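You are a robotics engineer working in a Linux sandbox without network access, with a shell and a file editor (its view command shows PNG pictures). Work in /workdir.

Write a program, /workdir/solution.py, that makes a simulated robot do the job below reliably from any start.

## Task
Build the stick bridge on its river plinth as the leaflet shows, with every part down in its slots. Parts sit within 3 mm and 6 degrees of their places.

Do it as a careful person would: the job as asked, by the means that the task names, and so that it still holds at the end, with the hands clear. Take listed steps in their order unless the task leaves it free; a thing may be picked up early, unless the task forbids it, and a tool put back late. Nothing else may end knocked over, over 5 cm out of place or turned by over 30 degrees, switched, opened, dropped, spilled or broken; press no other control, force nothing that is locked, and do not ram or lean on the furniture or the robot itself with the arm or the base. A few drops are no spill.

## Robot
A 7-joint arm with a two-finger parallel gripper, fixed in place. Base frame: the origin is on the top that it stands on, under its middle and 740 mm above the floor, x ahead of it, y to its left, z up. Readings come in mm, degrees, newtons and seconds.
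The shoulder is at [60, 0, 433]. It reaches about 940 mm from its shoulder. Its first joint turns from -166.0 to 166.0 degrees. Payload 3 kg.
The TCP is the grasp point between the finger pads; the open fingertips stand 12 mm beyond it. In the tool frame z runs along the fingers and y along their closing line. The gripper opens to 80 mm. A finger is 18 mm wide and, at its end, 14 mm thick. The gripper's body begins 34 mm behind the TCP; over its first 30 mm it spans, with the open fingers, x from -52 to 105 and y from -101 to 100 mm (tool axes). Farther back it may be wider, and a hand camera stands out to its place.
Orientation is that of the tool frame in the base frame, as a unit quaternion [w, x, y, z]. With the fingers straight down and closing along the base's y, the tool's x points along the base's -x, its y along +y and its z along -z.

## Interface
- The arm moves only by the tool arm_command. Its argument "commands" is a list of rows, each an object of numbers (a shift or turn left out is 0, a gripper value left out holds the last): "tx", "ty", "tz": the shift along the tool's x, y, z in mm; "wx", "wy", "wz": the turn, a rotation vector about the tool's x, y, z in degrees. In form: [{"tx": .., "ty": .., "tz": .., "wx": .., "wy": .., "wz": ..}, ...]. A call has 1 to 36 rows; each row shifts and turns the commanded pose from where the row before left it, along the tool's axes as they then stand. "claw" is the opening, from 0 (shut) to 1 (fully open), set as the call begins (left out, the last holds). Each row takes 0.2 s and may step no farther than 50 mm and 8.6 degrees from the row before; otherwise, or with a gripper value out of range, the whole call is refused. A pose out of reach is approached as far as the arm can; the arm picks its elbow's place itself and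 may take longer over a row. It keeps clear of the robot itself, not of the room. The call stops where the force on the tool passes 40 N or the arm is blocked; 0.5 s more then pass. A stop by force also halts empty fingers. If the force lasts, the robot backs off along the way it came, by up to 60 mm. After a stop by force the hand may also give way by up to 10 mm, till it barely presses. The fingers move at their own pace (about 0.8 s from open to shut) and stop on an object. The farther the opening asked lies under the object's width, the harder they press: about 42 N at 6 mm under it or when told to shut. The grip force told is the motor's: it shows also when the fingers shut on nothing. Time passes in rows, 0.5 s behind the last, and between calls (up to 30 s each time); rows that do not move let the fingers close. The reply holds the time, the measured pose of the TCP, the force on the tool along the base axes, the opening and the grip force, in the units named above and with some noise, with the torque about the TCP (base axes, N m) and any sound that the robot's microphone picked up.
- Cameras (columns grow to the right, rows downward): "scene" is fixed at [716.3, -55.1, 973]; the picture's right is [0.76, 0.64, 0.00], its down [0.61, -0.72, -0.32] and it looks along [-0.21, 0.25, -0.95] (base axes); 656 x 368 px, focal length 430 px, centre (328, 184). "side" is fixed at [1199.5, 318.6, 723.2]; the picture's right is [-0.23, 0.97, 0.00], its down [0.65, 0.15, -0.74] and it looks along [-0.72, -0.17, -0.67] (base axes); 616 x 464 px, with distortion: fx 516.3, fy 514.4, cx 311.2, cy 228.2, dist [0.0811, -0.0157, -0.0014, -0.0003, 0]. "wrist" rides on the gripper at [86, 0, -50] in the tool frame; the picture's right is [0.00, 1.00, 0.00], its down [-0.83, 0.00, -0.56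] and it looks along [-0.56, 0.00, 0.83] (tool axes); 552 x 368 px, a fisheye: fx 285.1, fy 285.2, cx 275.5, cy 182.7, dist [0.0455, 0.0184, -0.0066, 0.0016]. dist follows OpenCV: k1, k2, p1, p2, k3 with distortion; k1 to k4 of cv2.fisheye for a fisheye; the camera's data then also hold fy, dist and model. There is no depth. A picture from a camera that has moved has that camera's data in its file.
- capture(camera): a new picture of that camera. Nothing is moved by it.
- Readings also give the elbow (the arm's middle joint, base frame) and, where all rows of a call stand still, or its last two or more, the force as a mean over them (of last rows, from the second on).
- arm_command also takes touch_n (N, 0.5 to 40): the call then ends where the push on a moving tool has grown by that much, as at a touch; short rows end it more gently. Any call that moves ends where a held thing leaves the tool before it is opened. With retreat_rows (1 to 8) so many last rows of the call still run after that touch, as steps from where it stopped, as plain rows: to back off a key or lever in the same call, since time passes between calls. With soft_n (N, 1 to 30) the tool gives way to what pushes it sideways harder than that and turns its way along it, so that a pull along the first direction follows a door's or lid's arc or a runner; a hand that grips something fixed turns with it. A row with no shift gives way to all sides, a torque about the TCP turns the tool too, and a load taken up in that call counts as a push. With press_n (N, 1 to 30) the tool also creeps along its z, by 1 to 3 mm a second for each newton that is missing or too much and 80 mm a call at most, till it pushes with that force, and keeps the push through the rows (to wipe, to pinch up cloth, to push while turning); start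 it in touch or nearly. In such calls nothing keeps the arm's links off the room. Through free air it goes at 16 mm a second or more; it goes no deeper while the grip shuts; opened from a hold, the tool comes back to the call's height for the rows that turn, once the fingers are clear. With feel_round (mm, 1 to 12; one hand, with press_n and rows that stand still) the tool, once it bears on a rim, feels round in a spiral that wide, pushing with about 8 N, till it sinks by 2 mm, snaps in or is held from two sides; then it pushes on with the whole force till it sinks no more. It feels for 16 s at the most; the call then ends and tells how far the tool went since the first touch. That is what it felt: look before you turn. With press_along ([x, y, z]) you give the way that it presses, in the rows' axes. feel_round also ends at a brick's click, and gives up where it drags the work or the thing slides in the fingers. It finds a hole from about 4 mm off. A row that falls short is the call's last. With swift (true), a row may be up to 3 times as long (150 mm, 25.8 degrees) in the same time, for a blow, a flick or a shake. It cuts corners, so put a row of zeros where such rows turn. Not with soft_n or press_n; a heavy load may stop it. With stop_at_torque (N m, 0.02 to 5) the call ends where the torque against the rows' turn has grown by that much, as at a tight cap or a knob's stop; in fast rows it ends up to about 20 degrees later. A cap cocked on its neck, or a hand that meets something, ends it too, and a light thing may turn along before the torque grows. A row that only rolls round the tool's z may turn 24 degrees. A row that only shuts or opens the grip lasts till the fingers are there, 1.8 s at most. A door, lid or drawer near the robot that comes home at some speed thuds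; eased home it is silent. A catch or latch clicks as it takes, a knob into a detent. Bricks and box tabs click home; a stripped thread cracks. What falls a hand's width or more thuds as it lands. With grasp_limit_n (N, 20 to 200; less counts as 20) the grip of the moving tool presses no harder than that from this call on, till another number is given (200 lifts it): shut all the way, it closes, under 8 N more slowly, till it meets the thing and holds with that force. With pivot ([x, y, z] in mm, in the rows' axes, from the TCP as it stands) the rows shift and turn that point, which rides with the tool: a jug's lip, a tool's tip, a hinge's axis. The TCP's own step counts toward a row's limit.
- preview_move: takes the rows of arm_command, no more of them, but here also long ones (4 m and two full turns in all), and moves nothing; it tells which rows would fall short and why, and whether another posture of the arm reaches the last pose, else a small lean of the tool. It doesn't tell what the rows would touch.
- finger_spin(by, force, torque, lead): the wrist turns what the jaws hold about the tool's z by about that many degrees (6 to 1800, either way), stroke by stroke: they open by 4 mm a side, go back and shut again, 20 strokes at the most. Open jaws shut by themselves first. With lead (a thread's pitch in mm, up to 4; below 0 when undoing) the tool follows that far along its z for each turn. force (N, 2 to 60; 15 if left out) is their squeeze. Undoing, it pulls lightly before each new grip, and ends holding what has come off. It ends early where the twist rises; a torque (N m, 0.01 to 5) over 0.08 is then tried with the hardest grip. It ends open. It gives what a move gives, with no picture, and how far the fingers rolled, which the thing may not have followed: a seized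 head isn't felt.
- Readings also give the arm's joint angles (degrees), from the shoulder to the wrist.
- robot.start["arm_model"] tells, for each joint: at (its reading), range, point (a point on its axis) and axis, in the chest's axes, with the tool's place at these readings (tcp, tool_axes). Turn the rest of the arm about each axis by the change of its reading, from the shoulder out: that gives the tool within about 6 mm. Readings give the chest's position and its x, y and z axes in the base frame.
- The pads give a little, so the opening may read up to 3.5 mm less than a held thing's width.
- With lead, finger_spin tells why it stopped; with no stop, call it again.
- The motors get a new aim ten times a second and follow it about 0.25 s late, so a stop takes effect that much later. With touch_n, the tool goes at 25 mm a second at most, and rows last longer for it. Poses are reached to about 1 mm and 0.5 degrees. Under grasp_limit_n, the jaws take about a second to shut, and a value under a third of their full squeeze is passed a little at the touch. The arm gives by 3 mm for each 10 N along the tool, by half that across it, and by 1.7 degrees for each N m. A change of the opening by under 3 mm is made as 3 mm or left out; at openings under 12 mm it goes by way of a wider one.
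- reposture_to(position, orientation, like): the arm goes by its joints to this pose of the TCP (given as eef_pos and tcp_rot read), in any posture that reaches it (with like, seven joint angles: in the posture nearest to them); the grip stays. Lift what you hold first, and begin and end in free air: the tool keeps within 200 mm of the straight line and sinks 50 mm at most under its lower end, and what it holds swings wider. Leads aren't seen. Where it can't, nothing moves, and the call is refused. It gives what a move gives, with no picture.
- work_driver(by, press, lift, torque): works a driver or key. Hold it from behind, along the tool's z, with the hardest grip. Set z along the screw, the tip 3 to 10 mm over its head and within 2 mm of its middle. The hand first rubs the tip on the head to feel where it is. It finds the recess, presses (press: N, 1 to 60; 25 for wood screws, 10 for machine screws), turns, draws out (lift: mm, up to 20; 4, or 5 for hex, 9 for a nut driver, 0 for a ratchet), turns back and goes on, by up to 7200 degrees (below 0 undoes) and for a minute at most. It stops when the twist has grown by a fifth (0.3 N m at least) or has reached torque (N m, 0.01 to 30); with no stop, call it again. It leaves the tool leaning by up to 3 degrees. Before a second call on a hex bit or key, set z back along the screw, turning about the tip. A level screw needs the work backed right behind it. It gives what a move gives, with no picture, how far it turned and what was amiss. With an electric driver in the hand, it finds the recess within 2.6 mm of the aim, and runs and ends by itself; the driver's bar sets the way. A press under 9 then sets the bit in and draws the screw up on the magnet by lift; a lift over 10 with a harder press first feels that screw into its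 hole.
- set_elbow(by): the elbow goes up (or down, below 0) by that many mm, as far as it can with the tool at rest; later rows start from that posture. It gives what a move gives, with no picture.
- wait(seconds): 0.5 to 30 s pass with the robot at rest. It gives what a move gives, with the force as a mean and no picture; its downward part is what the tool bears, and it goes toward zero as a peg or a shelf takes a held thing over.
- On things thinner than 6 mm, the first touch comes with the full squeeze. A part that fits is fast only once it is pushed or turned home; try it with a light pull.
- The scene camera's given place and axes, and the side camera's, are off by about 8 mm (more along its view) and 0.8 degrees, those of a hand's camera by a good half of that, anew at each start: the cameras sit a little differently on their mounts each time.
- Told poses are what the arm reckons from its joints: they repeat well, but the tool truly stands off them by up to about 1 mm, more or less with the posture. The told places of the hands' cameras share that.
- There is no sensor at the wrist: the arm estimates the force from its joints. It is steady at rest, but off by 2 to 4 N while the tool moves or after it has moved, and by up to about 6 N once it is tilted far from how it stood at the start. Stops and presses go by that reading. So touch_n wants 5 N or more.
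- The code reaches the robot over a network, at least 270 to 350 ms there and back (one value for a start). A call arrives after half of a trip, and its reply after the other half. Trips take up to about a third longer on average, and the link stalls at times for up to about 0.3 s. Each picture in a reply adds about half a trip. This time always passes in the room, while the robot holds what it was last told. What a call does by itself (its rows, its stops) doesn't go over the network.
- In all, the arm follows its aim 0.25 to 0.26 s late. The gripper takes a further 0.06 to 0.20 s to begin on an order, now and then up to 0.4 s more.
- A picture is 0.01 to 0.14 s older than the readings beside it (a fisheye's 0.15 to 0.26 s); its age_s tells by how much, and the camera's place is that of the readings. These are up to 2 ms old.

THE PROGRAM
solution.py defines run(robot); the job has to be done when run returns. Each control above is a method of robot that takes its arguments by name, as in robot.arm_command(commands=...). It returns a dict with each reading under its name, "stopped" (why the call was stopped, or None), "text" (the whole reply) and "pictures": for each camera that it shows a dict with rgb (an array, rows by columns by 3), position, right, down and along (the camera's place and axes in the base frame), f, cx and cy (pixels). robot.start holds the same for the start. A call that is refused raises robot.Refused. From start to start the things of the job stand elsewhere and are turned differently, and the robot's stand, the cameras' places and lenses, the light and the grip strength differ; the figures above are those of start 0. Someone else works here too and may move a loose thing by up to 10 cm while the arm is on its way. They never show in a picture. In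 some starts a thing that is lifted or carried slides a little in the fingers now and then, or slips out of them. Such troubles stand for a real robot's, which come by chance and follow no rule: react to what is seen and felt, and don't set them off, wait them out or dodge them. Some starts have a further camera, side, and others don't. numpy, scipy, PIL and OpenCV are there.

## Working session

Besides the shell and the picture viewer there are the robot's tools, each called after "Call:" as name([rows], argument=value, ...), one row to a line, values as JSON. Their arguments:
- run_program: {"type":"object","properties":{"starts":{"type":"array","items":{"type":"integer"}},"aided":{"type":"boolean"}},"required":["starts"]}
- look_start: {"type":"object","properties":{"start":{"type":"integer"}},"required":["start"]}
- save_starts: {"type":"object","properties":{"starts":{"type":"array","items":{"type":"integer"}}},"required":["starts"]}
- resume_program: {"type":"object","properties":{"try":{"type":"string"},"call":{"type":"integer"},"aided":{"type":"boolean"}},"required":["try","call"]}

Start 0 reads:
t: 0.0
eef_pos: [463.4, -144.0, 303.7]
tcp_rot: [0.0, -0.001, 1.0, 0.0]
ft_force: [0.0, 0.0, 0.0]
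torque: [0.0, 0.0, 0.0]
grip_width: 80.1
finger_force: 0.0
joint angles: [26.4, -12.3, -47.3, 149.3, -14.1, 40.0, -9.4]
elbow: [76.2, -60.0, 754.0]
chest position: [-0.1, 0.0, 433.1]
chest axes: [[1.0, 0.0002, 0.0], [-0.0002, 1.0, 0.0], [0.0, 0.0, 1.0]]
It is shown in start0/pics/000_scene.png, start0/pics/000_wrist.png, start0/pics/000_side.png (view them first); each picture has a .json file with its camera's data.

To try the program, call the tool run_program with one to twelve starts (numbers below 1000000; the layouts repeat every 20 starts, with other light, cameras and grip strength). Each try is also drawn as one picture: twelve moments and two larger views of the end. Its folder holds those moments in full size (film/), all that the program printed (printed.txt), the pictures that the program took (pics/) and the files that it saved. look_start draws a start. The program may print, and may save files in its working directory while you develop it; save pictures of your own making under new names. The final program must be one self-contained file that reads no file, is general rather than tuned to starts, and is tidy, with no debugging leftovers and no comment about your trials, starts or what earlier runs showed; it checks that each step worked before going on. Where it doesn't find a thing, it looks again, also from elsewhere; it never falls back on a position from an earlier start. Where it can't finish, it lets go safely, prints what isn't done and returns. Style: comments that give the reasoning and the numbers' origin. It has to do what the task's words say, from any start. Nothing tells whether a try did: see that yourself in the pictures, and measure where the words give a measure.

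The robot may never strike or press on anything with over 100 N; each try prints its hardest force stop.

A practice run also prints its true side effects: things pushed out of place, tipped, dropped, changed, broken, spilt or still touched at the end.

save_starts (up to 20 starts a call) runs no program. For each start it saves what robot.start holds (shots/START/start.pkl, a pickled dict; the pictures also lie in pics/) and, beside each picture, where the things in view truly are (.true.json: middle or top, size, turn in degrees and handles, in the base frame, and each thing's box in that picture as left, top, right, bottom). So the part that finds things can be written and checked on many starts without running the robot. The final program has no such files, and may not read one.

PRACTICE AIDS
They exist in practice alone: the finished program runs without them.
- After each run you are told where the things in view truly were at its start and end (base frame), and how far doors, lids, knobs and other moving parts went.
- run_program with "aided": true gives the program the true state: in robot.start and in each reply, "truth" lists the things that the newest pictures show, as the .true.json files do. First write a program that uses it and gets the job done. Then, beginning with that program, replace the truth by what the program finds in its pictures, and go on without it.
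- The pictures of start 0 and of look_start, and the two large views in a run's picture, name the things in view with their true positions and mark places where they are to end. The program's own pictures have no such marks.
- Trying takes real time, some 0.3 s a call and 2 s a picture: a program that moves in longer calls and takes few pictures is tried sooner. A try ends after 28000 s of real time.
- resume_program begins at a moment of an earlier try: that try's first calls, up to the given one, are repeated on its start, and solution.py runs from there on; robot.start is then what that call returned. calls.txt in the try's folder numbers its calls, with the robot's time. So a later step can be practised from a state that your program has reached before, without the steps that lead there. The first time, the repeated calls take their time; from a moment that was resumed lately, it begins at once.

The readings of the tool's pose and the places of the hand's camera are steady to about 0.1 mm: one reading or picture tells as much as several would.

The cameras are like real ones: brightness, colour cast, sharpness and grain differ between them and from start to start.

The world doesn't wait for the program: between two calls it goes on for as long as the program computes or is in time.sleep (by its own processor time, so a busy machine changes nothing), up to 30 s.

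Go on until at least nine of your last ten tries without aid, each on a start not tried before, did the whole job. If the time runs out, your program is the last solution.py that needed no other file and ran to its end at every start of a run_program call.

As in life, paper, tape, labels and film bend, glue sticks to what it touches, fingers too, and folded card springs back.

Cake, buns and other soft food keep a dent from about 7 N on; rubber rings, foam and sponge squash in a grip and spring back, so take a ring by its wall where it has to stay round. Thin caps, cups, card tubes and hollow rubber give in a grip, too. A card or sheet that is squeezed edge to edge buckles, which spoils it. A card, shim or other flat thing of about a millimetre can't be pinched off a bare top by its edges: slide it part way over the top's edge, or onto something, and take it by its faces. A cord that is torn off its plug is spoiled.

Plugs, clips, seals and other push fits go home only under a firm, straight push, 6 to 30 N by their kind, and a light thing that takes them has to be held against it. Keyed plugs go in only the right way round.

```bash
cd /workdir; ls -laR . | head -50; cat start0/pics/*.json; nproc; free -g; python3 -c "import cv2, scipy, numpy; print(cv2.__version__, scipy.__version__, numpy.__version__)"
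```

```text
.:
total 16
drwxr-xr-x  4 agent agent 4096 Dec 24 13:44 .
drwxr-xr-x 22 root  root  4096 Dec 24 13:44 ..
drwxr-xr-x  2 agent agent 4096 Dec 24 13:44 pics
drwxr-xr-x  3 agent agent 4096 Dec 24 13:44 start0

./pics:
total 8
drwxr-xr-x 2 agent agent 4096 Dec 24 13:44 .
drwxr-xr-x 4 agent agent 4096 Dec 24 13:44 ..

./start0:
total 12
drwxr-xr-x 3 agent agent 4096 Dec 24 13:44 .
drwxr-xr-x 4 agent agent 4096 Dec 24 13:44 ..
drwxr-xr-x 2 agent agent 4096 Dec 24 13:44 pics

./start0/pics:
total 1104
drwxr-xr-x 2 agent agent   4096 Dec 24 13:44 .
drwxr-xr-x 3 agent agent   4096 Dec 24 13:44 ..
-rw-r--r-- 1 agent agent    194 Jan  1  1970 000_scene.json
-rw-r--r-- 1 agent agent 388483 Jan  1  1970 000_scene.png
-rw-r--r-- 1 agent agent    276 Jan  1  1970 000_side.json
-rw-r--r-- 1 agent agent 449462 Jan  1  1970 000_side.png
-rw-r--r-- 1 agent agent    270 Jan  1  1970 000_wrist.json
-rw-r--r-- 1 agent agent 267841 Jan  1  1970 000_wrist.png
{"position": [716.3, -55.1, 973.0], "right": [0.7649, 0.6441, 0.0], "down": [0.6095, -0.7238, -0.3236], "along": [-0.2085, 0.2475, -0.9462], "f": 430.5, "cx": 328.0, "cy": 184.0, "age_s": 0.048}{"position": [1199.5, 318.6, 723.2], "right": [-0.2295, 0.9733, 0.0], "down": [0.6528, 0.1539, -0.7417], "along": [-0.7219, -0.1702, -0.6707], "f": 516.3, "cx": 311.2, "cy": 228.2, "fy": 514.4, "dist": [0.0811, -0.0157, -0.0014, -0.0003, 0], "model": "radial", "age_s": 0.025}{"position": [377.6, -144.7, 352.9], "right": [-0.0013, 1.0, -0.0008], "down": [0.8262, 0.0015, 0.5632], "along": [0.5632, 0.0001, -0.8262], "f": 285.1, "cx": 275.5, "cy": 182.7, "fy": 285.2, "dist": [0.0455, 0.0184, -0.0066, 0.0016], "model": "fisheye", "age_s": 0.209}2
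               total        used        free      shared  buff/cache   available
Mem:               3           0           3           0           0           3
Swap:              0           0           0
4.12.0 1.16.1 2.3.5
```

View /workdir/start0/pics/000_scene.png

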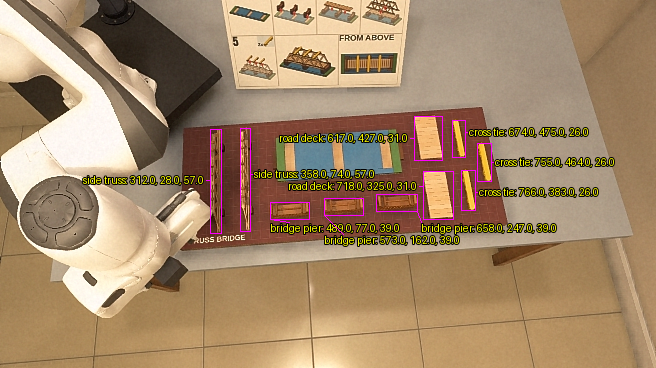

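View /workdir/start0/pics/000_wrist.png

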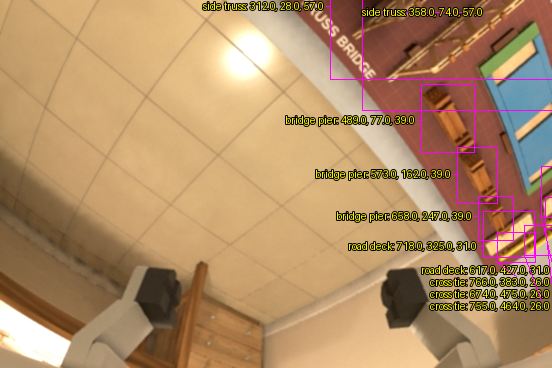

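View /workdir/start0/pics/000_side.png

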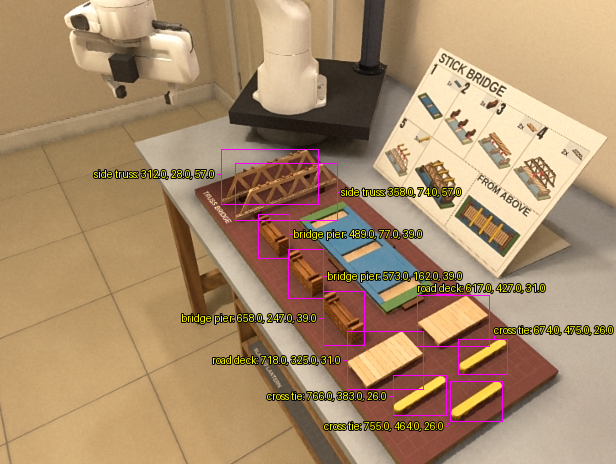

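Call:
save_starts(starts=[0,1,2,3,4,5,6,7,8,9,10,11,12,13,14,15,16,17,18,19])

```text
shots/0: start.pkl, pics/000_scene.true.json, pics/000_wrist.true.json, pics/000_side.true.json
shots/1: start.pkl, pics/000_scene.true.json, pics/000_wrist.true.json, pics/000_side.true.json
shots/2: start.pkl, pics/000_scene.true.json, pics/000_wrist.true.json, pics/000_side.true.json
shots/3: start.pkl, pics/000_scene.true.json, pics/000_wrist.true.json, pics/000_side.true.json
shots/4: start.pkl, pics/000_scene.true.json, pics/000_wrist.true.json, pics/000_side.true.json
start 5: the simulator could not run this start; take another
shots/6: start.pkl, pics/000_scene.true.json, pics/000_wrist.true.json, pics/000_side.true.json
shots/7: start.pkl, pics/000_scene.true.json, pics/000_wrist.true.json, pics/000_side.true.json
shots/8: start.pkl, pics/000_scene.true.json, pics/000_wrist.true.json, pics/000_side.true.json
shots/9: start.pkl, pics/000_scene.true.json, pics/000_wrist.true.json, pics/000_side.true.json
shots/10: start.pkl, pics/000_scene.true.json, pics/000_wrist.true.json, pics/000_side.true.json
shots/11: start.pkl, pics/000_scene.true.json, pics/000_wrist.true.json, pics/000_side.true.json
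shots/12: start.pkl, pics/000_scene.true.json, pics/000_wrist.true.json, pics/000_side.true.json
shots/13: start.pkl, pics/000_scene.true.json, pics/000_wrist.true.json, pics/000_side.true.json
shots/14: start.pkl, pics/000_scene.true.json, pics/000_wrist.true.json, pics/000_side.true.json
shots/15: start.pkl, pics/000_scene.true.json, pics/000_wrist.true.json, pics/000_side.true.json
shots/16: start.pkl, pics/000_scene.true.json, pics/000_wrist.true.json, pics/000_side.true.json
start 17: the simulator could not run this start; take another
shots/18: start.pkl, pics/000_scene.true.json, pics/000_wrist.true.json, pics/000_side.true.json
shots/19: start.pkl, pics/000_scene.true.json, pics/000_wrist.true.json, pics/000_side.true.json
```

Call:
look_start(start=1)

```text
t: 0.0
eef_pos: [467.8, 129.4, 314.8]
tcp_rot: [0.0, 0.0, 1.0, 0.0]
ft_force: [0.0, 0.0, 0.0]
torque: [0.0, 0.0, 0.0]
grip_width: 79.9
finger_force: 0.0
joint angles: [15.4, -10.0, 2.2, 149.2, 0.6, 40.8, 17.1]
elbow: [83.9, 9.9, 759.0]
chest position: [-0.2, 0.2, 433.0]
chest axes: [[1.0, 0.0, 0.0], [0.0, 1.0, 0.0], [0.0, 0.0, 1.0]]
pictures: runs/002_start1/pics/000_scene.png, runs/002_start1/pics/000_wrist.png, runs/002_start1/pics/000_side.png
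```

```bash
cd /workdir; cat shots/0/pics/000_side.true.json; echo; ls -R shots/0 runs; python3 -c "
import pickle
s=pickle.load(open('shots/0/start.pkl','rb'))
for k,v in s.items():
    if k=='pictures':
        for c,p in v.items(): print(c,{a:(b if a!='rgb' else b.shape) for a,b in p.items()})
    else: print(k,v)
"
```

```text
{"time_s": 0.0, "things": [{"name": "bridge pier", "centre": [489.0, 77.0, 39.0], "size": [22.0, 84.0, 40.0], "yaw": 135.0, "tilt": 0, "foot_top_z": [19.0, 59.0], "box": [258, 214, 289, 258]}, {"name": "bridge pier", "centre": [573.0, 162.0, 39.0], "size": [22.0, 84.0, 40.0], "yaw": 135.0, "tilt": 0, "foot_top_z": [19.0, 59.0], "box": [288, 249, 323, 298]}, {"name": "bridge pier", "centre": [658.0, 247.0, 39.0], "size": [22.0, 84.0, 40.0], "yaw": 135.0, "tilt": 0, "foot_top_z": [19.0, 59.0], "box": [323, 291, 364, 345]}, {"name": "road deck", "centre": [718.0, 325.0, 31.0], "size": [110.0, 50.0, 8.0], "yaw": 135.0, "tilt": 0, "foot_top_z": [27.0, 35.0], "box": [347, 331, 423, 389]}, {"name": "road deck", "centre": [617.0, 427.0, 31.0], "size": [110.0, 50.0, 8.0], "yaw": 135.0, "tilt": 0, "foot_top_z": [27.0, 35.0], "box": [417, 295, 489, 346]}, {"name": "side truss", "centre": [358.0, 74.0, 57.0], "size": [254.0, 6.0, 73.0], "yaw": 135.0, "tilt": 0, "foot_top_z": [21.0, 94.0], "box": [235, 163, 337, 220]}, {"name": "side truss", "centre": [312.0, 28.0, 57.0], "size": [254.0, 6.0, 73.0], "yaw": 135.0, "tilt": 0, "foot_top_z": [21.0, 94.0], "box": [221, 149, 318, 204]}, {"name": "cross tie", "centre": [766.0, 383.0, 26.0], "size": [12.0, 92.0, 13.0], "yaw": 45.0, "tilt": 0, "foot_top_z": [19.0, 32.0], "box": [393, 375, 446, 415]}, {"name": "cross tie", "centre": [674.0, 475.0, 26.0], "size": [12.0, 92.0, 13.0], "yaw": 45.0, "tilt": 0, "foot_top_z":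 [19.0, 32.0], "box": [458, 339, 507, 374]}, {"name": "cross tie", "centre": [755.0, 464.0, 26.0], "size": [12.0, 92.0, 13.0], "yaw": 45.0, "tilt": 0, "foot_top_z": [19.0, 32.0], "box": [450, 381, 502, 421]}]}
runs:
002_start1

runs/002_start1:
pics

runs/002_start1/pics:
000_scene.json
000_scene.png
000_side.json
000_side.png
000_wrist.json
000_wrist.png

shots/0:
pics
start.pkl

shots/0/pics:
000_scene.json
000_scene.png
000_scene.true.json
000_side.json
000_side.png
000_side.true.json
000_wrist.json
000_wrist.png
000_wrist.true.json
stopped None
text t: 0.0
eef_pos: [463.4, -144.0, 303.7]
tcp_rot: [0.0, -0.001, 1.0, 0.0]
ft_force: [0.0, 0.0, 0.0]
torque: [0.0, 0.0, 0.0]
grip_width: 80.1
finger_force: 0.0
joint angles: [26.4, -12.3, -47.3, 149.3, -14.1, 40.0, -9.4]
elbow: [76.2, -60.0, 754.0]
chest position: [-0.1, 0.0, 433.1]
chest axes: [[1.0, 0.0002, 0.0], [-0.0002, 1.0, 0.0], [0.0, 0.0, 1.0]]
t 0.0
eef_pos [463.4, -144.0, 303.7]
tcp_rot [0.0, -0.001, 1.0, 0.0]
ft_force [0.0, 0.0, 0.0]
torque [0.0, 0.0, 0.0]
grip_width 80.1
finger_force 0.0
joint angles [26.4, -12.3, -47.3, 149.3, -14.1, 40.0, -9.4]
elbow [76.2, -60.0, 754.0]
chest position [-0.1, 0.0, 433.1]
chest axes [[1.0, 0.0002, 0.0], [-0.0002, 1.0, 0.0], [0.0, 0.0, 1.0]]
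scene {'position': array([716.3, -55.1, 973. ]), 'right': array([0.7649, 0.6441, 0.    ]), 'down': array([ 0.6095, -0.7238, -0.3236]), 'along': array([-0.2085,  0.2475, -0.9462]), 'f': 430.5, 'cx': 328.0, 'cy': 184.0, 'age_s': 0.048, 'rgb': (368, 656, 3)}
wrist {'position': array([ 377.6, -144.7,  352.9]), 'right': array([-1.3e-03,  1.0e+00, -8.0e-04]), 'down': array([0.8262, 0.0015, 0.5632]), 'along': array([ 5.632e-01,  1.000e-04, -8.262e-01]), 'f': 285.1, 'cx': 275.5, 'cy': 182.7, 'fy': 285.2, 'dist': array([ 0.0455,  0.0184, -0.0066,  0.0016]), 'model': 'fisheye', 'age_s': 0.209, 'rgb': (368, 552, 3)}
side {'position': array([1199.5,  318.6,  723.2]), 'right': array([-0.2295,  0.9733,  0.    ]), 'down': array([ 0.6528,  0.1539, -0.7417]), 'along': array([-0.7219, -0.1702, -0.6707]), 'f': 516.3, 'cx': 311.2, 'cy': 228.2, 'fy': 514.4, 'dist': array([ 0.0811, -0.0157, -0.0014, -0.0003,  0.    ]), 'model': 'radial', 'age_s': 0.025, 'rgb': (464, 616, 3)}
arm_model {'at': [26.37, -12.29, -47.28, 149.28, -14.06, 39.96, -9.43], 'range': [[-164.0, 164.0], [-99.0, 99.0], [-164.0, 164.0], [6.0, 174.0], [-164.0, 164.0], [-33.0, 179.0], [-209.0, 119.0]], 'point': [[60.0, 0.0, 0.0], [60.0, 0.0, 0.0], [-0.3, -29.9, 308.8], [75.6, -59.9, 320.7], [376.3, -129.8, 77.9], [376.3, -129.8, 77.9], [463.2, -144.2, -29.1]], 'axis': [[0.0, 0.0, 1.0], [-0.4441, 0.896, 0.0], [-0.1907, -0.0946, 0.9771], [0.3418, 0.9267, 0.1564], [0.634, -0.1045, -0.7662], [0.1631, 0.9866, 0.0003], [0.0005, 0.0002, -1.0]], 'slides': [False, False, False, False, False, False, False], 'tcp': [463.3, -144.1, -129.1], 'tool_axes': [[-1.0, -0.0007, -0.0005], [-0.0007, 1.0, 0.0002], [0.0005, 0.0002, -1.0]]}
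```

View /workdir/runs/002_start1/pics/000_scene.png

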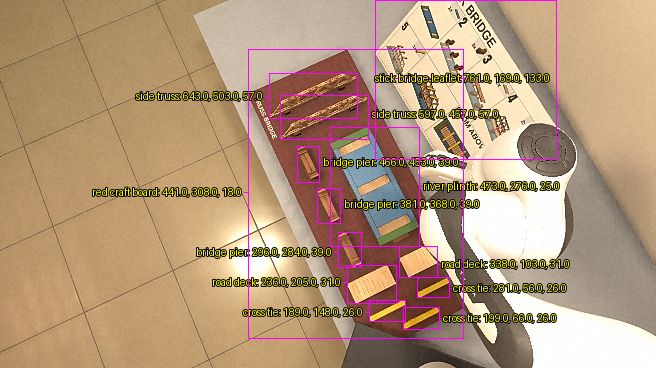

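View /workdir/runs/002_start1/pics/000_side.png

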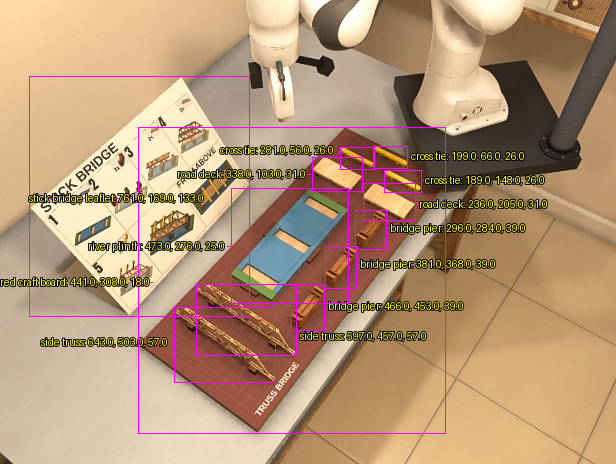

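```bash
cd /workdir; cat > lay.py <<'E'
import json,glob,os,pickle,numpy as np,cv2
for s in range(20):
    d=f'shots/{s}'
    if not os.path.exists(d): continue
    st=pickle.load(open(d+'/start.pkl','rb'))
    th={}
    for f in glob.glob(d+'/pics/*.true.json'):
        for t in json.load(open(f))['things']:
            th[(t['name'],tuple(t['centre']))]=t
    print(s,st['eef_pos'],list(st['pictures']),st['pictures']['scene']['position'])
    for k in sorted(th): 
        t=th[k]; print('   ',t['name'],t['centre'],t['size'],t['yaw'],t['foot_top_z'], {a:b for a,b in t.items() if a not in ('name','centre','size','yaw','tilt','foot_top_z','box')})
ims=[cv2.imread(f'shots/{s}/pics/000_scene.png') for s in range(20) if s not in (5,17)]
print([i.shape for i in ims])
for k in range(2):
    cv2.imwrite(f'pics/scenes{k}.png',np.vstack([np.hstack(ims[k*9+3*r:k*9+3*r+3]) for r in range(3)]))
E
python3 lay.py | head -90
```

```text
0 [463.4, -144.0, 303.7] ['scene', 'wrist', 'side'] [716.3 -55.1 973. ]
    bridge pier [489.0, 77.0, 39.0] [22.0, 84.0, 40.0] 135.0 [19.0, 59.0] {}
    bridge pier [573.0, 162.0, 39.0] [22.0, 84.0, 40.0] 135.0 [19.0, 59.0] {}
    bridge pier [658.0, 247.0, 39.0] [22.0, 84.0, 40.0] 135.0 [19.0, 59.0] {}
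    cross tie [674.0, 475.0, 26.0] [12.0, 92.0, 13.0] 45.0 [19.0, 32.0] {}
    cross tie [755.0, 464.0, 26.0] [12.0, 92.0, 13.0] 45.0 [19.0, 32.0] {}
    cross tie [766.0, 383.0, 26.0] [12.0, 92.0, 13.0] 45.0 [19.0, 32.0] {}
    road deck [617.0, 427.0, 31.0] [110.0, 50.0, 8.0] 135.0 [27.0, 35.0] {}
    road deck [718.0, 325.0, 31.0] [110.0, 50.0, 8.0] 135.0 [27.0, 35.0] {}
    side truss [312.0, 28.0, 57.0] [254.0, 6.0, 73.0] 135.0 [21.0, 94.0] {}
    side truss [358.0, 74.0, 57.0] [254.0, 6.0, 73.0] 135.0 [21.0, 94.0] {}
1 [467.8, 129.4, 314.8] ['scene', 'wrist', 'side'] [ 267.   326.  1067.5]
    bridge pier [296.0, 284.0, 39.0] [22.0, 84.0, 40.0] -45.0 [19.0, 59.0] {}
    bridge pier [381.0, 368.0, 39.0] [22.0, 84.0, 40.0] -45.0 [19.0, 59.0] {}
    bridge pier [466.0, 453.0, 39.0] [22.0, 84.0, 40.0] -45.0 [19.0, 59.0] {}
    cross tie [189.0, 148.0, 26.0] [12.0, 92.0, 13.0] -135.0 [19.0, 32.0] {}
    cross tie [199.0, 66.0, 26.0] [12.0, 92.0, 13.0] -135.0 [19.0, 32.0] {}
    cross tie [281.0, 56.0, 26.0] [12.0, 92.0, 13.0] -135.0 [19.0, 32.0] {}
    red craft board [441.0, 308.0, 18.0] [740.0, 300.0, 36.0] -135.0 [0.0, 36.0] {}
    river plinth [473.0, 276.0, 25.0] [290.0, 110.0, 11.0] -135.0 [19.0, 30.0] {}
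    road deck [236.0, 205.0, 31.0] [110.0, 50.0, 8.0] -45.0 [27.0, 35.0] {}
    road deck [338.0, 103.0, 31.0] [110.0, 50.0, 8.0] -45.0 [27.0, 35.0] {}
    side truss [597.0, 457.0, 57.0] [254.0, 6.0, 73.0] -45.0 [21.0, 94.0] {}
    side truss [643.0, 503.0, 57.0] [254.0, 6.0, 73.0] -45.0 [21.0, 94.0] {}
    stick bridge leaflet [761.0, 169.0, 133.0] [420.0, 193.0, 265.0] -132.0 [0.0, 265.0] {}
2 [485.5, -69.1, 336.0] ['scene', 'wrist', 'side'] [861.7 234.7 975.9]
    bridge pier [489.0, 77.0, 39.0] [22.0, 84.0, 40.0] 135.0 [19.0, 59.0] {}
    bridge pier [573.0, 162.0, 39.0] [22.0, 84.0, 40.0] 135.0 [19.0, 59.0] {}
    bridge pier [658.0, 247.0, 39.0] [22.0, 84.0, 40.0] 135.0 [19.0, 59.0] {}
    cross tie [674.0, 475.0, 26.0] [12.0, 92.0, 13.0] 45.0 [19.0, 32.0] {}
    cross tie [755.0, 464.0, 26.0] [12.0, 92.0, 13.0] 45.0 [19.0, 32.0] {}
    cross tie [766.0, 383.0, 26.0] [12.0, 92.0, 13.0] 45.0 [19.0, 32.0] {}
    red craft board [513.0, 222.0, 18.0] [740.0, 300.0, 36.0] 45.0 [0.0, 36.0] {}
    river plinth [481.0, 254.0, 25.0] [290.0, 110.0, 11.0] 45.0 [19.0, 30.0] {}
    road deck [617.0, 427.0, 31.0] [110.0, 50.0, 8.0] 135.0 [27.0, 35.0] {}
    road deck [718.0, 325.0, 31.0] [110.0, 50.0, 8.0] 135.0 [27.0, 35.0] {}
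    side truss [312.0, 28.0, 57.0] [254.0, 6.0, 73.0] 135.0 [21.0, 94.0] {}
    side truss [358.0, 74.0, 57.0] [254.0, 6.0, 73.0] 135.0 [21.0, 94.0] {}
3 [496.1, -9.6, 297.7] ['scene', 'wrist', 'side'] [ 370.2  557.2 1012. ]
    bridge pier [296.0, 283.0, 39.0] [22.0, 84.0, 40.0] -45.0 [19.0, 59.0] {}
    bridge pier [381.0, 368.0, 39.0] [22.0, 84.0, 40.0] -45.0 [19.0, 59.0] {}
    bridge pier [466.0, 453.0, 39.0] [22.0, 84.0, 40.0] -45.0 [19.0, 59.0] {}
    cross tie [189.0, 148.0, 26.0] [12.0, 92.0, 13.0] -135.0 [19.0, 32.0] {}
    cross tie [199.0, 66.0, 26.0] [12.0, 92.0, 13.0] -135.0 [19.0, 32.0] {}
    cross tie [281.0, 56.0, 26.0] [12.0, 92.0, 13.0] -135.0 [19.0, 32.0] {}
    red craft board [441.0, 308.0, 18.0] [740.0, 300.0, 36.0] -135.0 [0.0, 36.0] {}
    river plinth [473.0, 276.0, 25.0] [290.0, 110.0, 11.0] -135.0 [19.0, 30.0] {}
    road deck [236.0, 205.0, 31.0] [110.0, 50.0, 8.0] -45.0 [27.0, 35.0] {}
    road deck [338.0, 103.0, 31.0] [110.0, 50.0, 8.0] -45.0 [27.0, 35.0] {}
    side truss [597.0, 457.0, 57.0] [254.0, 6.0, 73.0] -45.0 [21.0, 94.0] {}
    side truss [643.0, 503.0, 57.0] [254.0, 6.0, 73.0] -45.0 [21.0, 94.0] {}
    stick bridge leaflet [727.0, 155.0, 133.0] [420.0, 193.0, 265.0] -140.0 [0.0, 265.0] {}
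4 [532.2, 49.6, 274.3] ['scene', 'wrist', 'side'] [ 498.8  236.1 1019.1]
    bridge pier [489.0, 77.0, 39.0] [22.0, 84.0, 40.0] 135.0 [19.0, 59.0] {}
    bridge pier [573.0, 162.0, 39.0] [22.0, 84.0, 40.0] 135.0 [19.0, 59.0] {}
    bridge pier [658.0, 247.0, 39.0] [22.0, 84.0, 40.0] 135.0 [19.0, 59.0] {}
    cross tie [674.0, 475.0, 26.0] [12.0, 92.0, 13.0] 45.0 [19.0, 32.0] {}
    cross tie [755.0, 464.0, 26.0] [12.0, 92.0, 13.0] 45.0 [19.0, 32.0] {}
    cross tie [766.0, 383.0, 26.0] [12.0, 92.0, 13.0] 45.0 [19.0, 32.0] {}
    red craft board [513.0, 222.0, 18.0] [740.0, 300.0, 36.0] 45.0 [0.0, 36.0] {}
    river plinth [481.0, 254.0, 25.0] [290.0, 110.0, 11.0] 45.0 [19.0, 30.0] {}
    road deck [617.0, 427.0, 31.0] [110.0, 50.0, 8.0] 135.0 [27.0, 35.0] {}
    road deck [718.0, 325.0, 31.0] [110.0, 50.0, 8.0] 135.0 [27.0, 35.0] {}
    side truss [312.0, 28.0, 57.0] [254.0, 6.0, 73.0] 135.0 [21.0, 94.0] {}
    side truss [358.0, 74.0, 57.0] [254.0, 6.0, 73.0] 135.0 [21.0, 94.0] {}
6 [228.5, -358.5, 277.3] ['scene', 'wrist', 'side'] [ 506.8 -317.8 1010. ]
    bridge pier [400.0, -241.0, 39.0] [22.0, 84.0, 40.0] 90.0 [19.0, 59.0] {}
    bridge pier [520.0, -241.0, 39.0] [22.0, 84.0, 40.0] 90.0 [19.0, 59.0] {}
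    bridge pier [640.0, -241.0, 39.0] [22.0, 84.0, 40.0] 90.0 [19.0, 59.0] {}
    cross tie [812.0, -221.0, 26.0] [12.0, 92.0, 13.0] 0.0 [19.0, 32.0] {}
    cross tie [812.0, -91.0, 26.0] [12.0, 92.0, 13.0] 0.0 [19.0, 32.0] {}
    cross tie [862.0, -156.0, 26.0] [12.0, 92.0, 13.0] 0.0 [19.0, 32.0] {}
    red craft board [520.0, -156.0, 18.0] [740.0, 300.0, 36.0] 0.0 [0.0, 36.0] {}
    road deck [738.0, -228.0, 31.0] [110.0, 50.0, 8.0] 90.0 [27.0, 35.0] {}
    road deck [738.0, -84.0, 31.0] [110.0, 50.0, 8.0] 90.0 [27.0, 35.0] {}
    side truss [240.0, -151.0, 57.0] [254.0, 6.0, 73.0] 90.0 [21.0, 94.0] {}
    side truss [305.0, -151.0, 57.0] [254.0, 6.0, 73.0] 90.0 [21.0, 94.0] {}
7 [538.0, 54.1, 346.4] ['scene', 'wrist', 'side'] [ 542.4  398.7 1042.9]
    bridge pier [296.0, 283.0, 39.0] [22.0, 84.0, 40.0] -45.0 [19.0, 59.0] {}
    bridge pier [381.0, 368.0, 39.0] [22.0, 84.0, 40.0] -45.0 [19.0, 59.0] {}
    bridge pier [466.0, 453.0, 39.0] [22.0, 84.0, 40.0] -45.0 [19.0, 59.0] {}
    cross tie [189.0, 148.0, 26.0] [12.0, 92.0, 13.0] -135.0 [19.0, 32.0] {}
    cross tie [199.0, 66.0, 26.0] [12.0, 92.0, 13.0] -135.0 [19.0, 32.0] {}
    cross tie [281.0, 56.0, 26.0] [12.0, 92.0, 13.0] -135.0 [19.0, 32.0] {}
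    red craft board [441.0, 308.0, 18.0] [740.0, 300.0, 36.0] -135.0 [0.0, 36.0] {}
    river plinth [473.0, 276.0, 25.0] [290.0, 110.0, 11.0] -135.0 [19.0, 30.0] {}
    road deck [236.0, 205.0, 31.0] [110.0, 50.0, 8.0] -45.0 [27.0, 35.0] {}
    road deck [338.0, 103.0, 31.0] [110.0, 50.0, 8.0] -45.0 [27.0, 35.0] {}
    side truss [597.0, 457.0, 57.0] [254.0, 6.0, 73.0] -45.0 [21.0, 94.0] {}
    side truss [643.0, 503.0, 57.0] [254.0, 6.0, 73.0] -45.0 [21.0, 94.0] {}Traceback (most recent call last):
  File "/workdir/lay.py", line 12, in <module>
    t=th[k]; print('   ',t['name'],t['centre'],t['size'],t['yaw'],t['foot_top_z'], {a:b for a,b in t.items() if a not in ('name','centre','size','yaw','tilt','foot_top_z','box')})
             ~~~~~^^^^^^^^^^^^^^^^^^^^^^^^^^^^^^^^^^^^^^^^^^^^^^^^^^^^^^^^^^^^^^^^^^^^^^^^^^^^^^^^^^^^^^^^^^^^^^^^^^^^^^^^^^^^^^^^^^^^^^^^^^^^^^^^^^^^^^^^^^^^^^^^^^^^^^^^^^^^^^^^^
BrokenPipeError: [Errno 32] Broken pipe
```

```bash
cd /workdir; cat > lay.py <<'E'
import json,glob,os,pickle,numpy as np,cv2
for s in range(20):
    d=f'shots/{s}'
    if not os.path.exists(d): continue
    st=pickle.load(open(d+'/start.pkl','rb'))
    th={}
    for f in glob.glob(d+'/pics/*.true.json'):
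        for t in json.load(open(f))['things']:
            th[(t['name'],tuple(t['centre']))]=t
    ps=[t for t in th.values() if t['name']=='bridge pier']
    c=np.mean([t['centre'][:2] for t in ps],0); a=np.radians(ps[0]['yaw']-90)
    R=np.array([[np.cos(a),np.sin(a)],[-np.sin(a),np.cos(a)]])
    print(s,st['eef_pos'],len(st['pictures']),c.round(),np.degrees(a).round(), len(ps))
    print('    ',' '.join(f"{k[0].split()[-1]}{tuple(int(round(v)) for v in R@(np.array(k[1][:2])-c)+[0,-85])}" + (f"/{th[k]['yaw']-np.degrees(a):.0f}" if 'leaf' in k[0] else '') for k in sorted(th) if 'pier' not in k[0]).replace(', ',','))
ims=[cv2.imread(f'shots/{s}/pics/000_scene.png') for s in range(20) if s not in (5,17)]
print(set([i.shape for i in ims]))
for k in range(2):
    cv2.imwrite(f'pics/scenes{k}.png',np.vstack([np.hstack(ims[k*9+3*r:k*9+3*r+3]) for r in range(3)]))
E
python3 lay.py
```

```text
0 [463.4, -144.0, 303.7] 3 [573. 162.] 45.0 3
     tie(293,65) tie(342,0) tie(293,-65) deck(218,72) deck(218,-72) truss(-280,5) truss(-214,5)
1 [467.8, 129.4, 314.8] 3 [381. 368.] -135.0 3
     tie(292,-65) tie(342,0) tie(292,65) board(0,0) plinth(0,45) deck(218,-72) deck(218,72) truss(-215,5) truss(-280,5) leaflet(-128,325)/3
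2 [485.5, -69.1, 336.0] 3 [573. 162.] 45.0 3
     tie(293,65) tie(342,0) tie(293,-65) board(0,0) plinth(0,45) deck(218,72) deck(218,-72) truss(-280,5) truss(-214,5)
3 [496.1, -9.6, 297.7] 3 [381. 368.] -135.0 3
     tie(291,-65) tie(342,0) tie(291,65) board(0,0) plinth(0,45) deck(218,-72) deck(218,72) truss(-216,5) truss(-281,5) leaflet(-94,310)/-5
4 [532.2, 49.6, 274.3] 3 [573. 162.] 45.0 3
     tie(293,65) tie(342,0) tie(293,-65) board(0,0) plinth(0,45) deck(218,72) deck(218,-72) truss(-280,5) truss(-214,5)
6 [228.5, -358.5, 277.3] 3 [ 520. -241.] 0.0 3
     tie(292,-65) tie(292,65) tie(342,0) board(0,0) deck(218,-72) deck(218,72) truss(-280,5) truss(-215,5)
7 [538.0, 54.1, 346.4] 3 [381. 368.] -135.0 3
     tie(291,-65) tie(342,0) tie(291,65) board(0,0) plinth(0,45) deck(218,-72) deck(218,72) truss(-216,5) truss(-281,5) leaflet(-117,298)/-4
8 [458.1, 159.5, 266.7] 3 [381. 368.] -135.0 3
     tie(291,-65) tie(342,0) tie(291,65) board(0,0) plinth(0,45) deck(218,-72) deck(218,72) truss(-216,5) truss(-281,5) leaflet(-78,310)/-11
9 [174.4, 452.9, 292.6] 3 [391. 420.] 90.0 3
     tie(292,65) tie(342,0) tie(292,-65) board(0,0) plinth(0,45) deck(218,72) deck(218,-72) truss(-280,5) truss(-215,5) leaflet(50,311)/-7
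10 [488.6, 47.2, 297.8] 3 [381. 368.] -135.0 3
     tie(292,-65) tie(342,0) tie(292,65) board(0,0) plinth(0,45) deck(218,-72) deck(218,72) truss(-215,5) truss(-280,5) leaflet(-85,327)/-12
11 [246.7, 389.5, 262.3] 3 [441. 420.] 90.0 3
     tie(292,65) tie(342,0) tie(292,-65) board(0,0) plinth(0,45) deck(218,72) deck(218,-72) truss(-280,5) truss(-215,5) leaflet(88,323)/1
12 [207.0, 372.7, 285.7] 3 [441. 420.] 90.0 3
     tie(292,65) tie(342,0) tie(292,-65) board(0,0) plinth(0,45) deck(218,72) deck(218,-72) truss(-280,5) truss(-215,5) leaflet(63,341)/12
13 [451.8, 178.6, 292.6] 3 [381. 368.] -135.0 3
     tie(291,-65) tie(342,0) tie(291,65) board(0,0) plinth(0,45) deck(218,-72) deck(218,72) truss(-216,5) truss(-281,5) leaflet(-77,309)/-10
14 [506.8, 238.5, 347.5] 3 [ 520. -241.] 0.0 3
     tie(292,-65) tie(292,65) tie(342,0) deck(218,-72) deck(218,72) truss(-280,5) truss(-215,5) leaflet(-36,315)/-7
15 [467.1, -131.0, 323.5] 3 [530. 291.] -180.0 3
     tie(342,0) tie(292,65) tie(292,-65) plinth(0,45) deck(218,72) deck(218,-72) truss(-215,5) truss(-280,5) leaflet(-46,320)/348
16 [486.6, 247.0, 283.3] 3 [391. 420.] 90.0 3
     tie(292,65) tie(342,0) tie(292,-65) board(0,0) plinth(0,45) deck(218,72) deck(218,-72) truss(-280,5) truss(-215,5)
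18 [485.0, -15.8, 324.0] 3 [ 520. -241.] 0.0 3
     tie(292,-65) tie(292,65) tie(342,0) board(0,0) plinth(0,45) deck(218,-72) deck(218,72) truss(-280,5) truss(-215,5) leaflet(-14,321)/15
19 [303.2, 360.5, 305.6] 3 [573. 162.] 45.0 3
     tie(293,65) tie(342,0) tie(293,-65) board(0,0) plinth(0,45) deck(218,72) deck(218,-72) truss(-280,5) truss(-214,5) leaflet(55,318)/13
{(368, 656, 3)}
```

View /workdir/pics/scenes0.png

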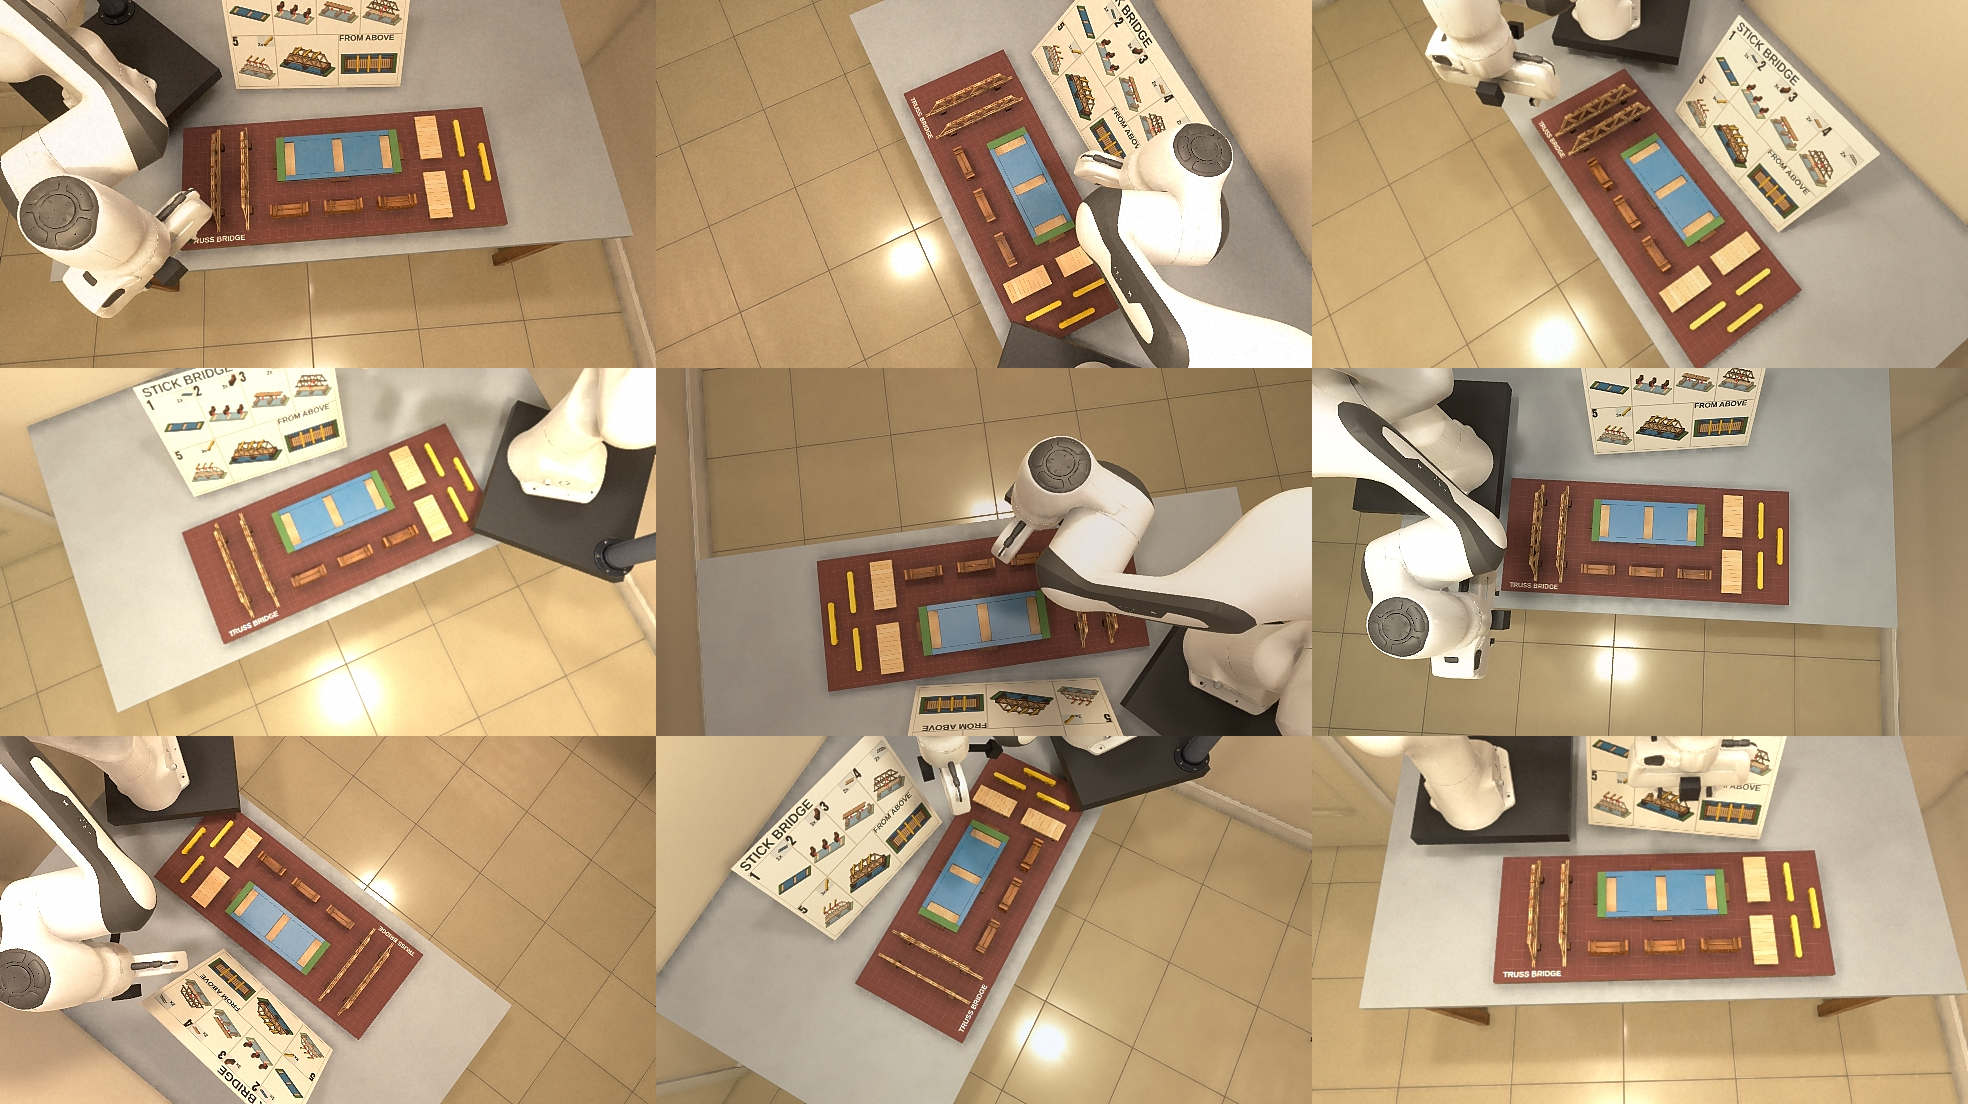

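View /workdir/pics/scenes1.png

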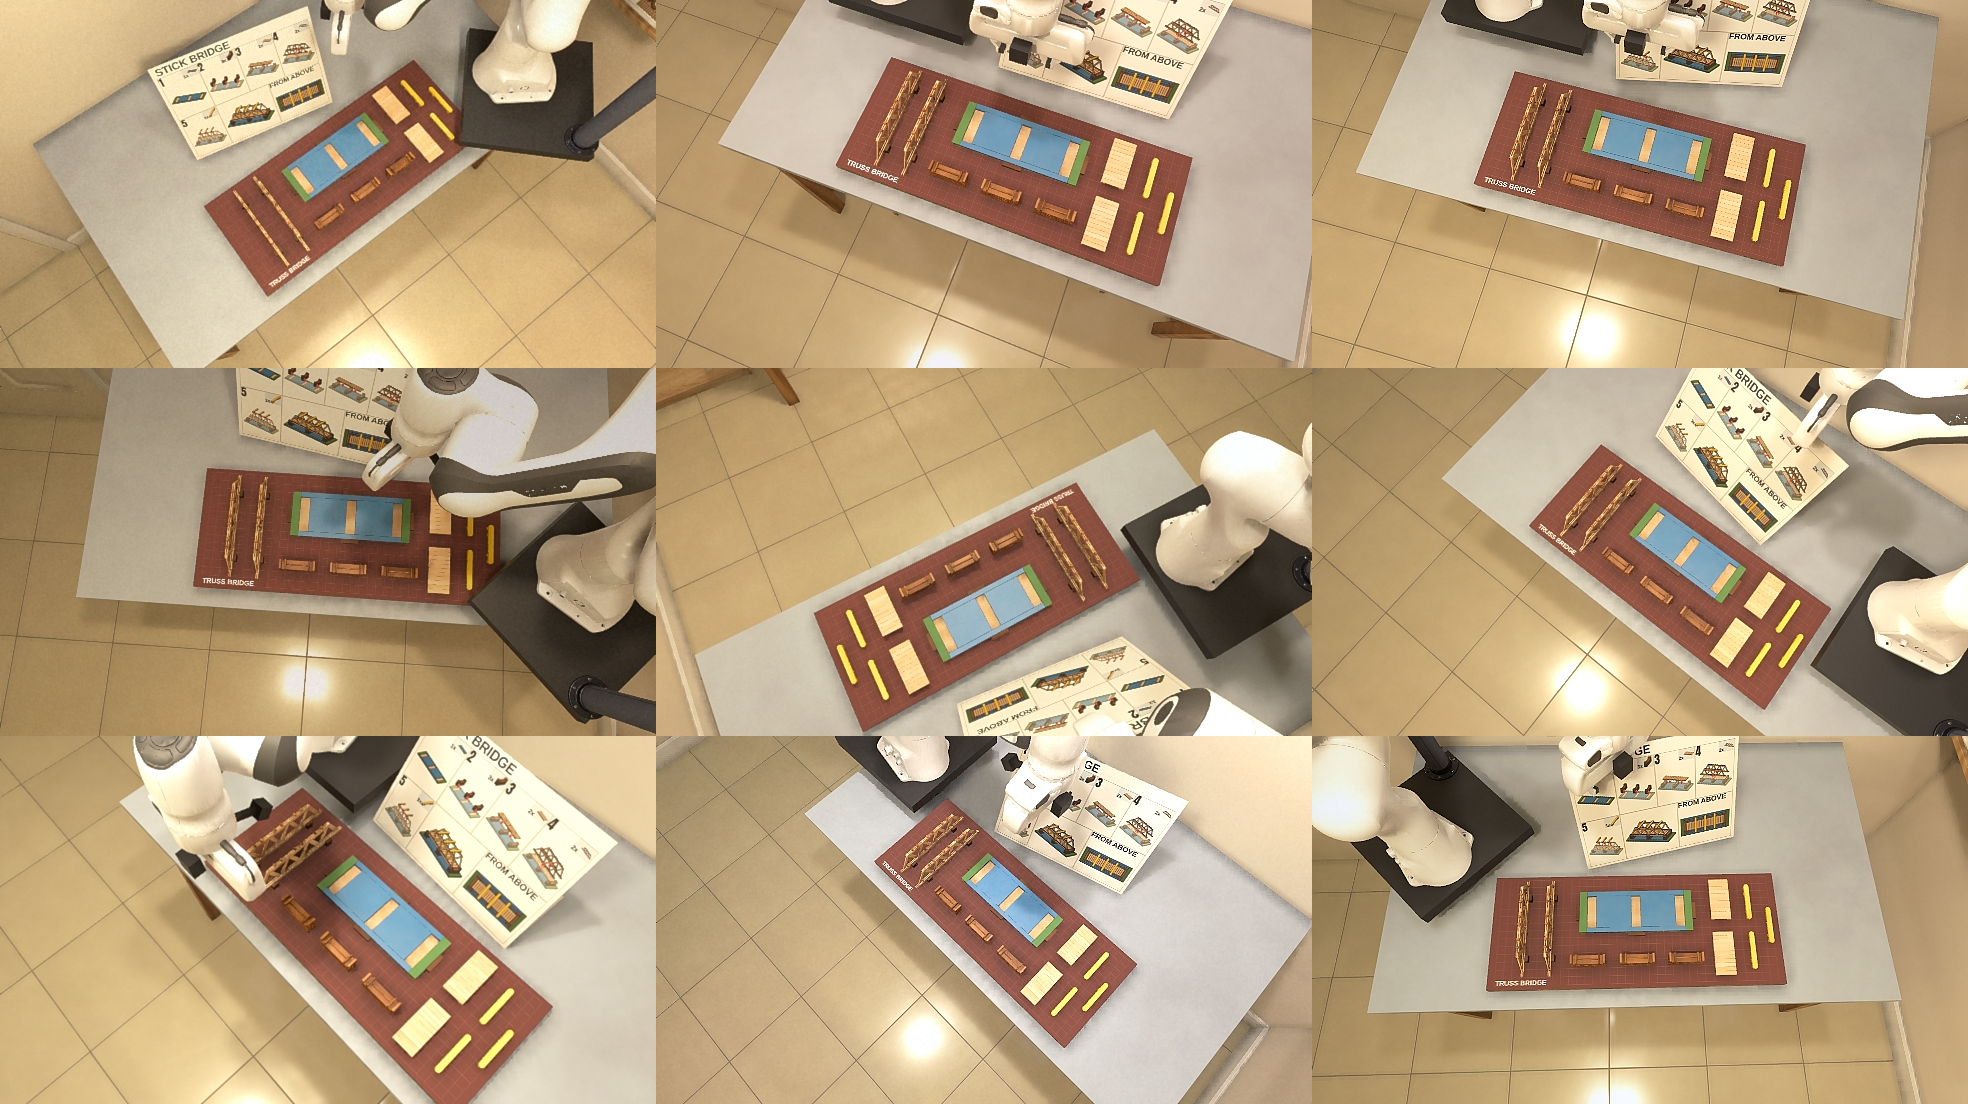

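```bash
cd /workdir; mkdir -p dev; cat > dev/base.py <<'E'
import numpy as np, cv2, pickle
from scipy.spatial.transform import Rotation as Rot

def pose_of(r):
    w,x,y,z=r['tcp_rot']
    return np.array(r['eef_pos'],float), Rot.from_quat([x,y,z,w]).as_matrix()
def Rz(a): return Rot.from_euler('z',a,degrees=True).as_matrix()
def down(yaw, pitch=0):
    return Rz(yaw)@np.diag([-1.,1,-1])@Rot.from_euler('y',pitch,degrees=True).as_matrix()
class Arm:
    def __init__(s,robot):
        s.robot=robot; s.r=robot.start; s.p,s.R=pose_of(s.r)
    def go(s,p,R,step=45,**kw):
        p=np.array(p,float)
        rv=Rot.from_matrix(s.R.T@R).as_rotvec()
        n=int(max(1,np.ceil(np.linalg.norm(p-s.p)/step),np.ceil(np.degrees(np.linalg.norm(rv))/8)))
        rows=[];Rc=s.R
        for i in range(n):
            t=Rc.T@(p-s.p)/n; w=np.degrees(rv)/n
            rows.append(dict(zip(('tx','ty','tz','wx','wy','wz'),map(float,[*t,*w]))))
            Rc=Rc@Rot.from_rotvec(rv/n).as_matrix()
        for i in range(0,n,36):
            s.r=s.robot.arm_command(commands=rows[i:i+36],**kw)
        s.p,s.R=p,R
        pm,Rm=pose_of(s.r)
        print('go',p.round(1),'err',(pm-p).round(1),np.degrees(Rot.from_matrix(Rm@R.T).as_rotvec()).round(2),s.r['stopped'],s.r['t'],s.r['joint angles'],list(s.r.get('pictures',{})))
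        if s.r['stopped']: s.p,s.R=pm,Rm
        return s.r
E
cat > dev/ex1.py <<'E'
def run(robot):
    a=Arm(robot)
    B=np.array([520,-156,0.]); yaw=0
    W=lambda x,y,z: B+Rz(yaw)@np.array([x,y,z],float)
    shots=[]
    def snap(n):
        robot.wait(seconds=0.5)
        r=robot.capture(camera='wrist'); shots.append((n,r)); 
    a.go(a.p+[0,0,30],a.R)
    print(a.r['text'])
    a.go(W(0,-50,300),down(0)); snap('over')
    a.go(W(0,45,150),down(0)); snap('plinth')
    a.go(W(-14,120,250),down(90,0)); snap('leaf0')
    a.go(W(-100,190,220),down(90,0)); snap('leaf1')
    a.go(W(50,190,220),down(90,0)); snap('leaf2')
    a.go(W(0,45,100),down(90)); snap('plinth')
    a.go(W(0,-85,90),down(90)); snap('pier')
    a.go(W(0,-85,90),down(45)); snap('pier')
    a.go(W(0,-85,90),down(0)); snap('pier')
    a.go(W(218,-72,90),down(0)); snap('deck')
    a.go(W(292,-65,70),down(0)); snap('tie')
    a.go(W(292,-65,70),down(60)); snap('tie')
    a.go(W(0,0,200),down(60))
    a.go(W(-215,5,140),down(90)); snap('truss')
    a.go(W(-260,5,140),down(0)); snap('truss')
    pickle.dump(shots,open('shots.pkl','wb'))
E
cat dev/base.py dev/ex1.py > solution.py
```

```text
(no output)
```

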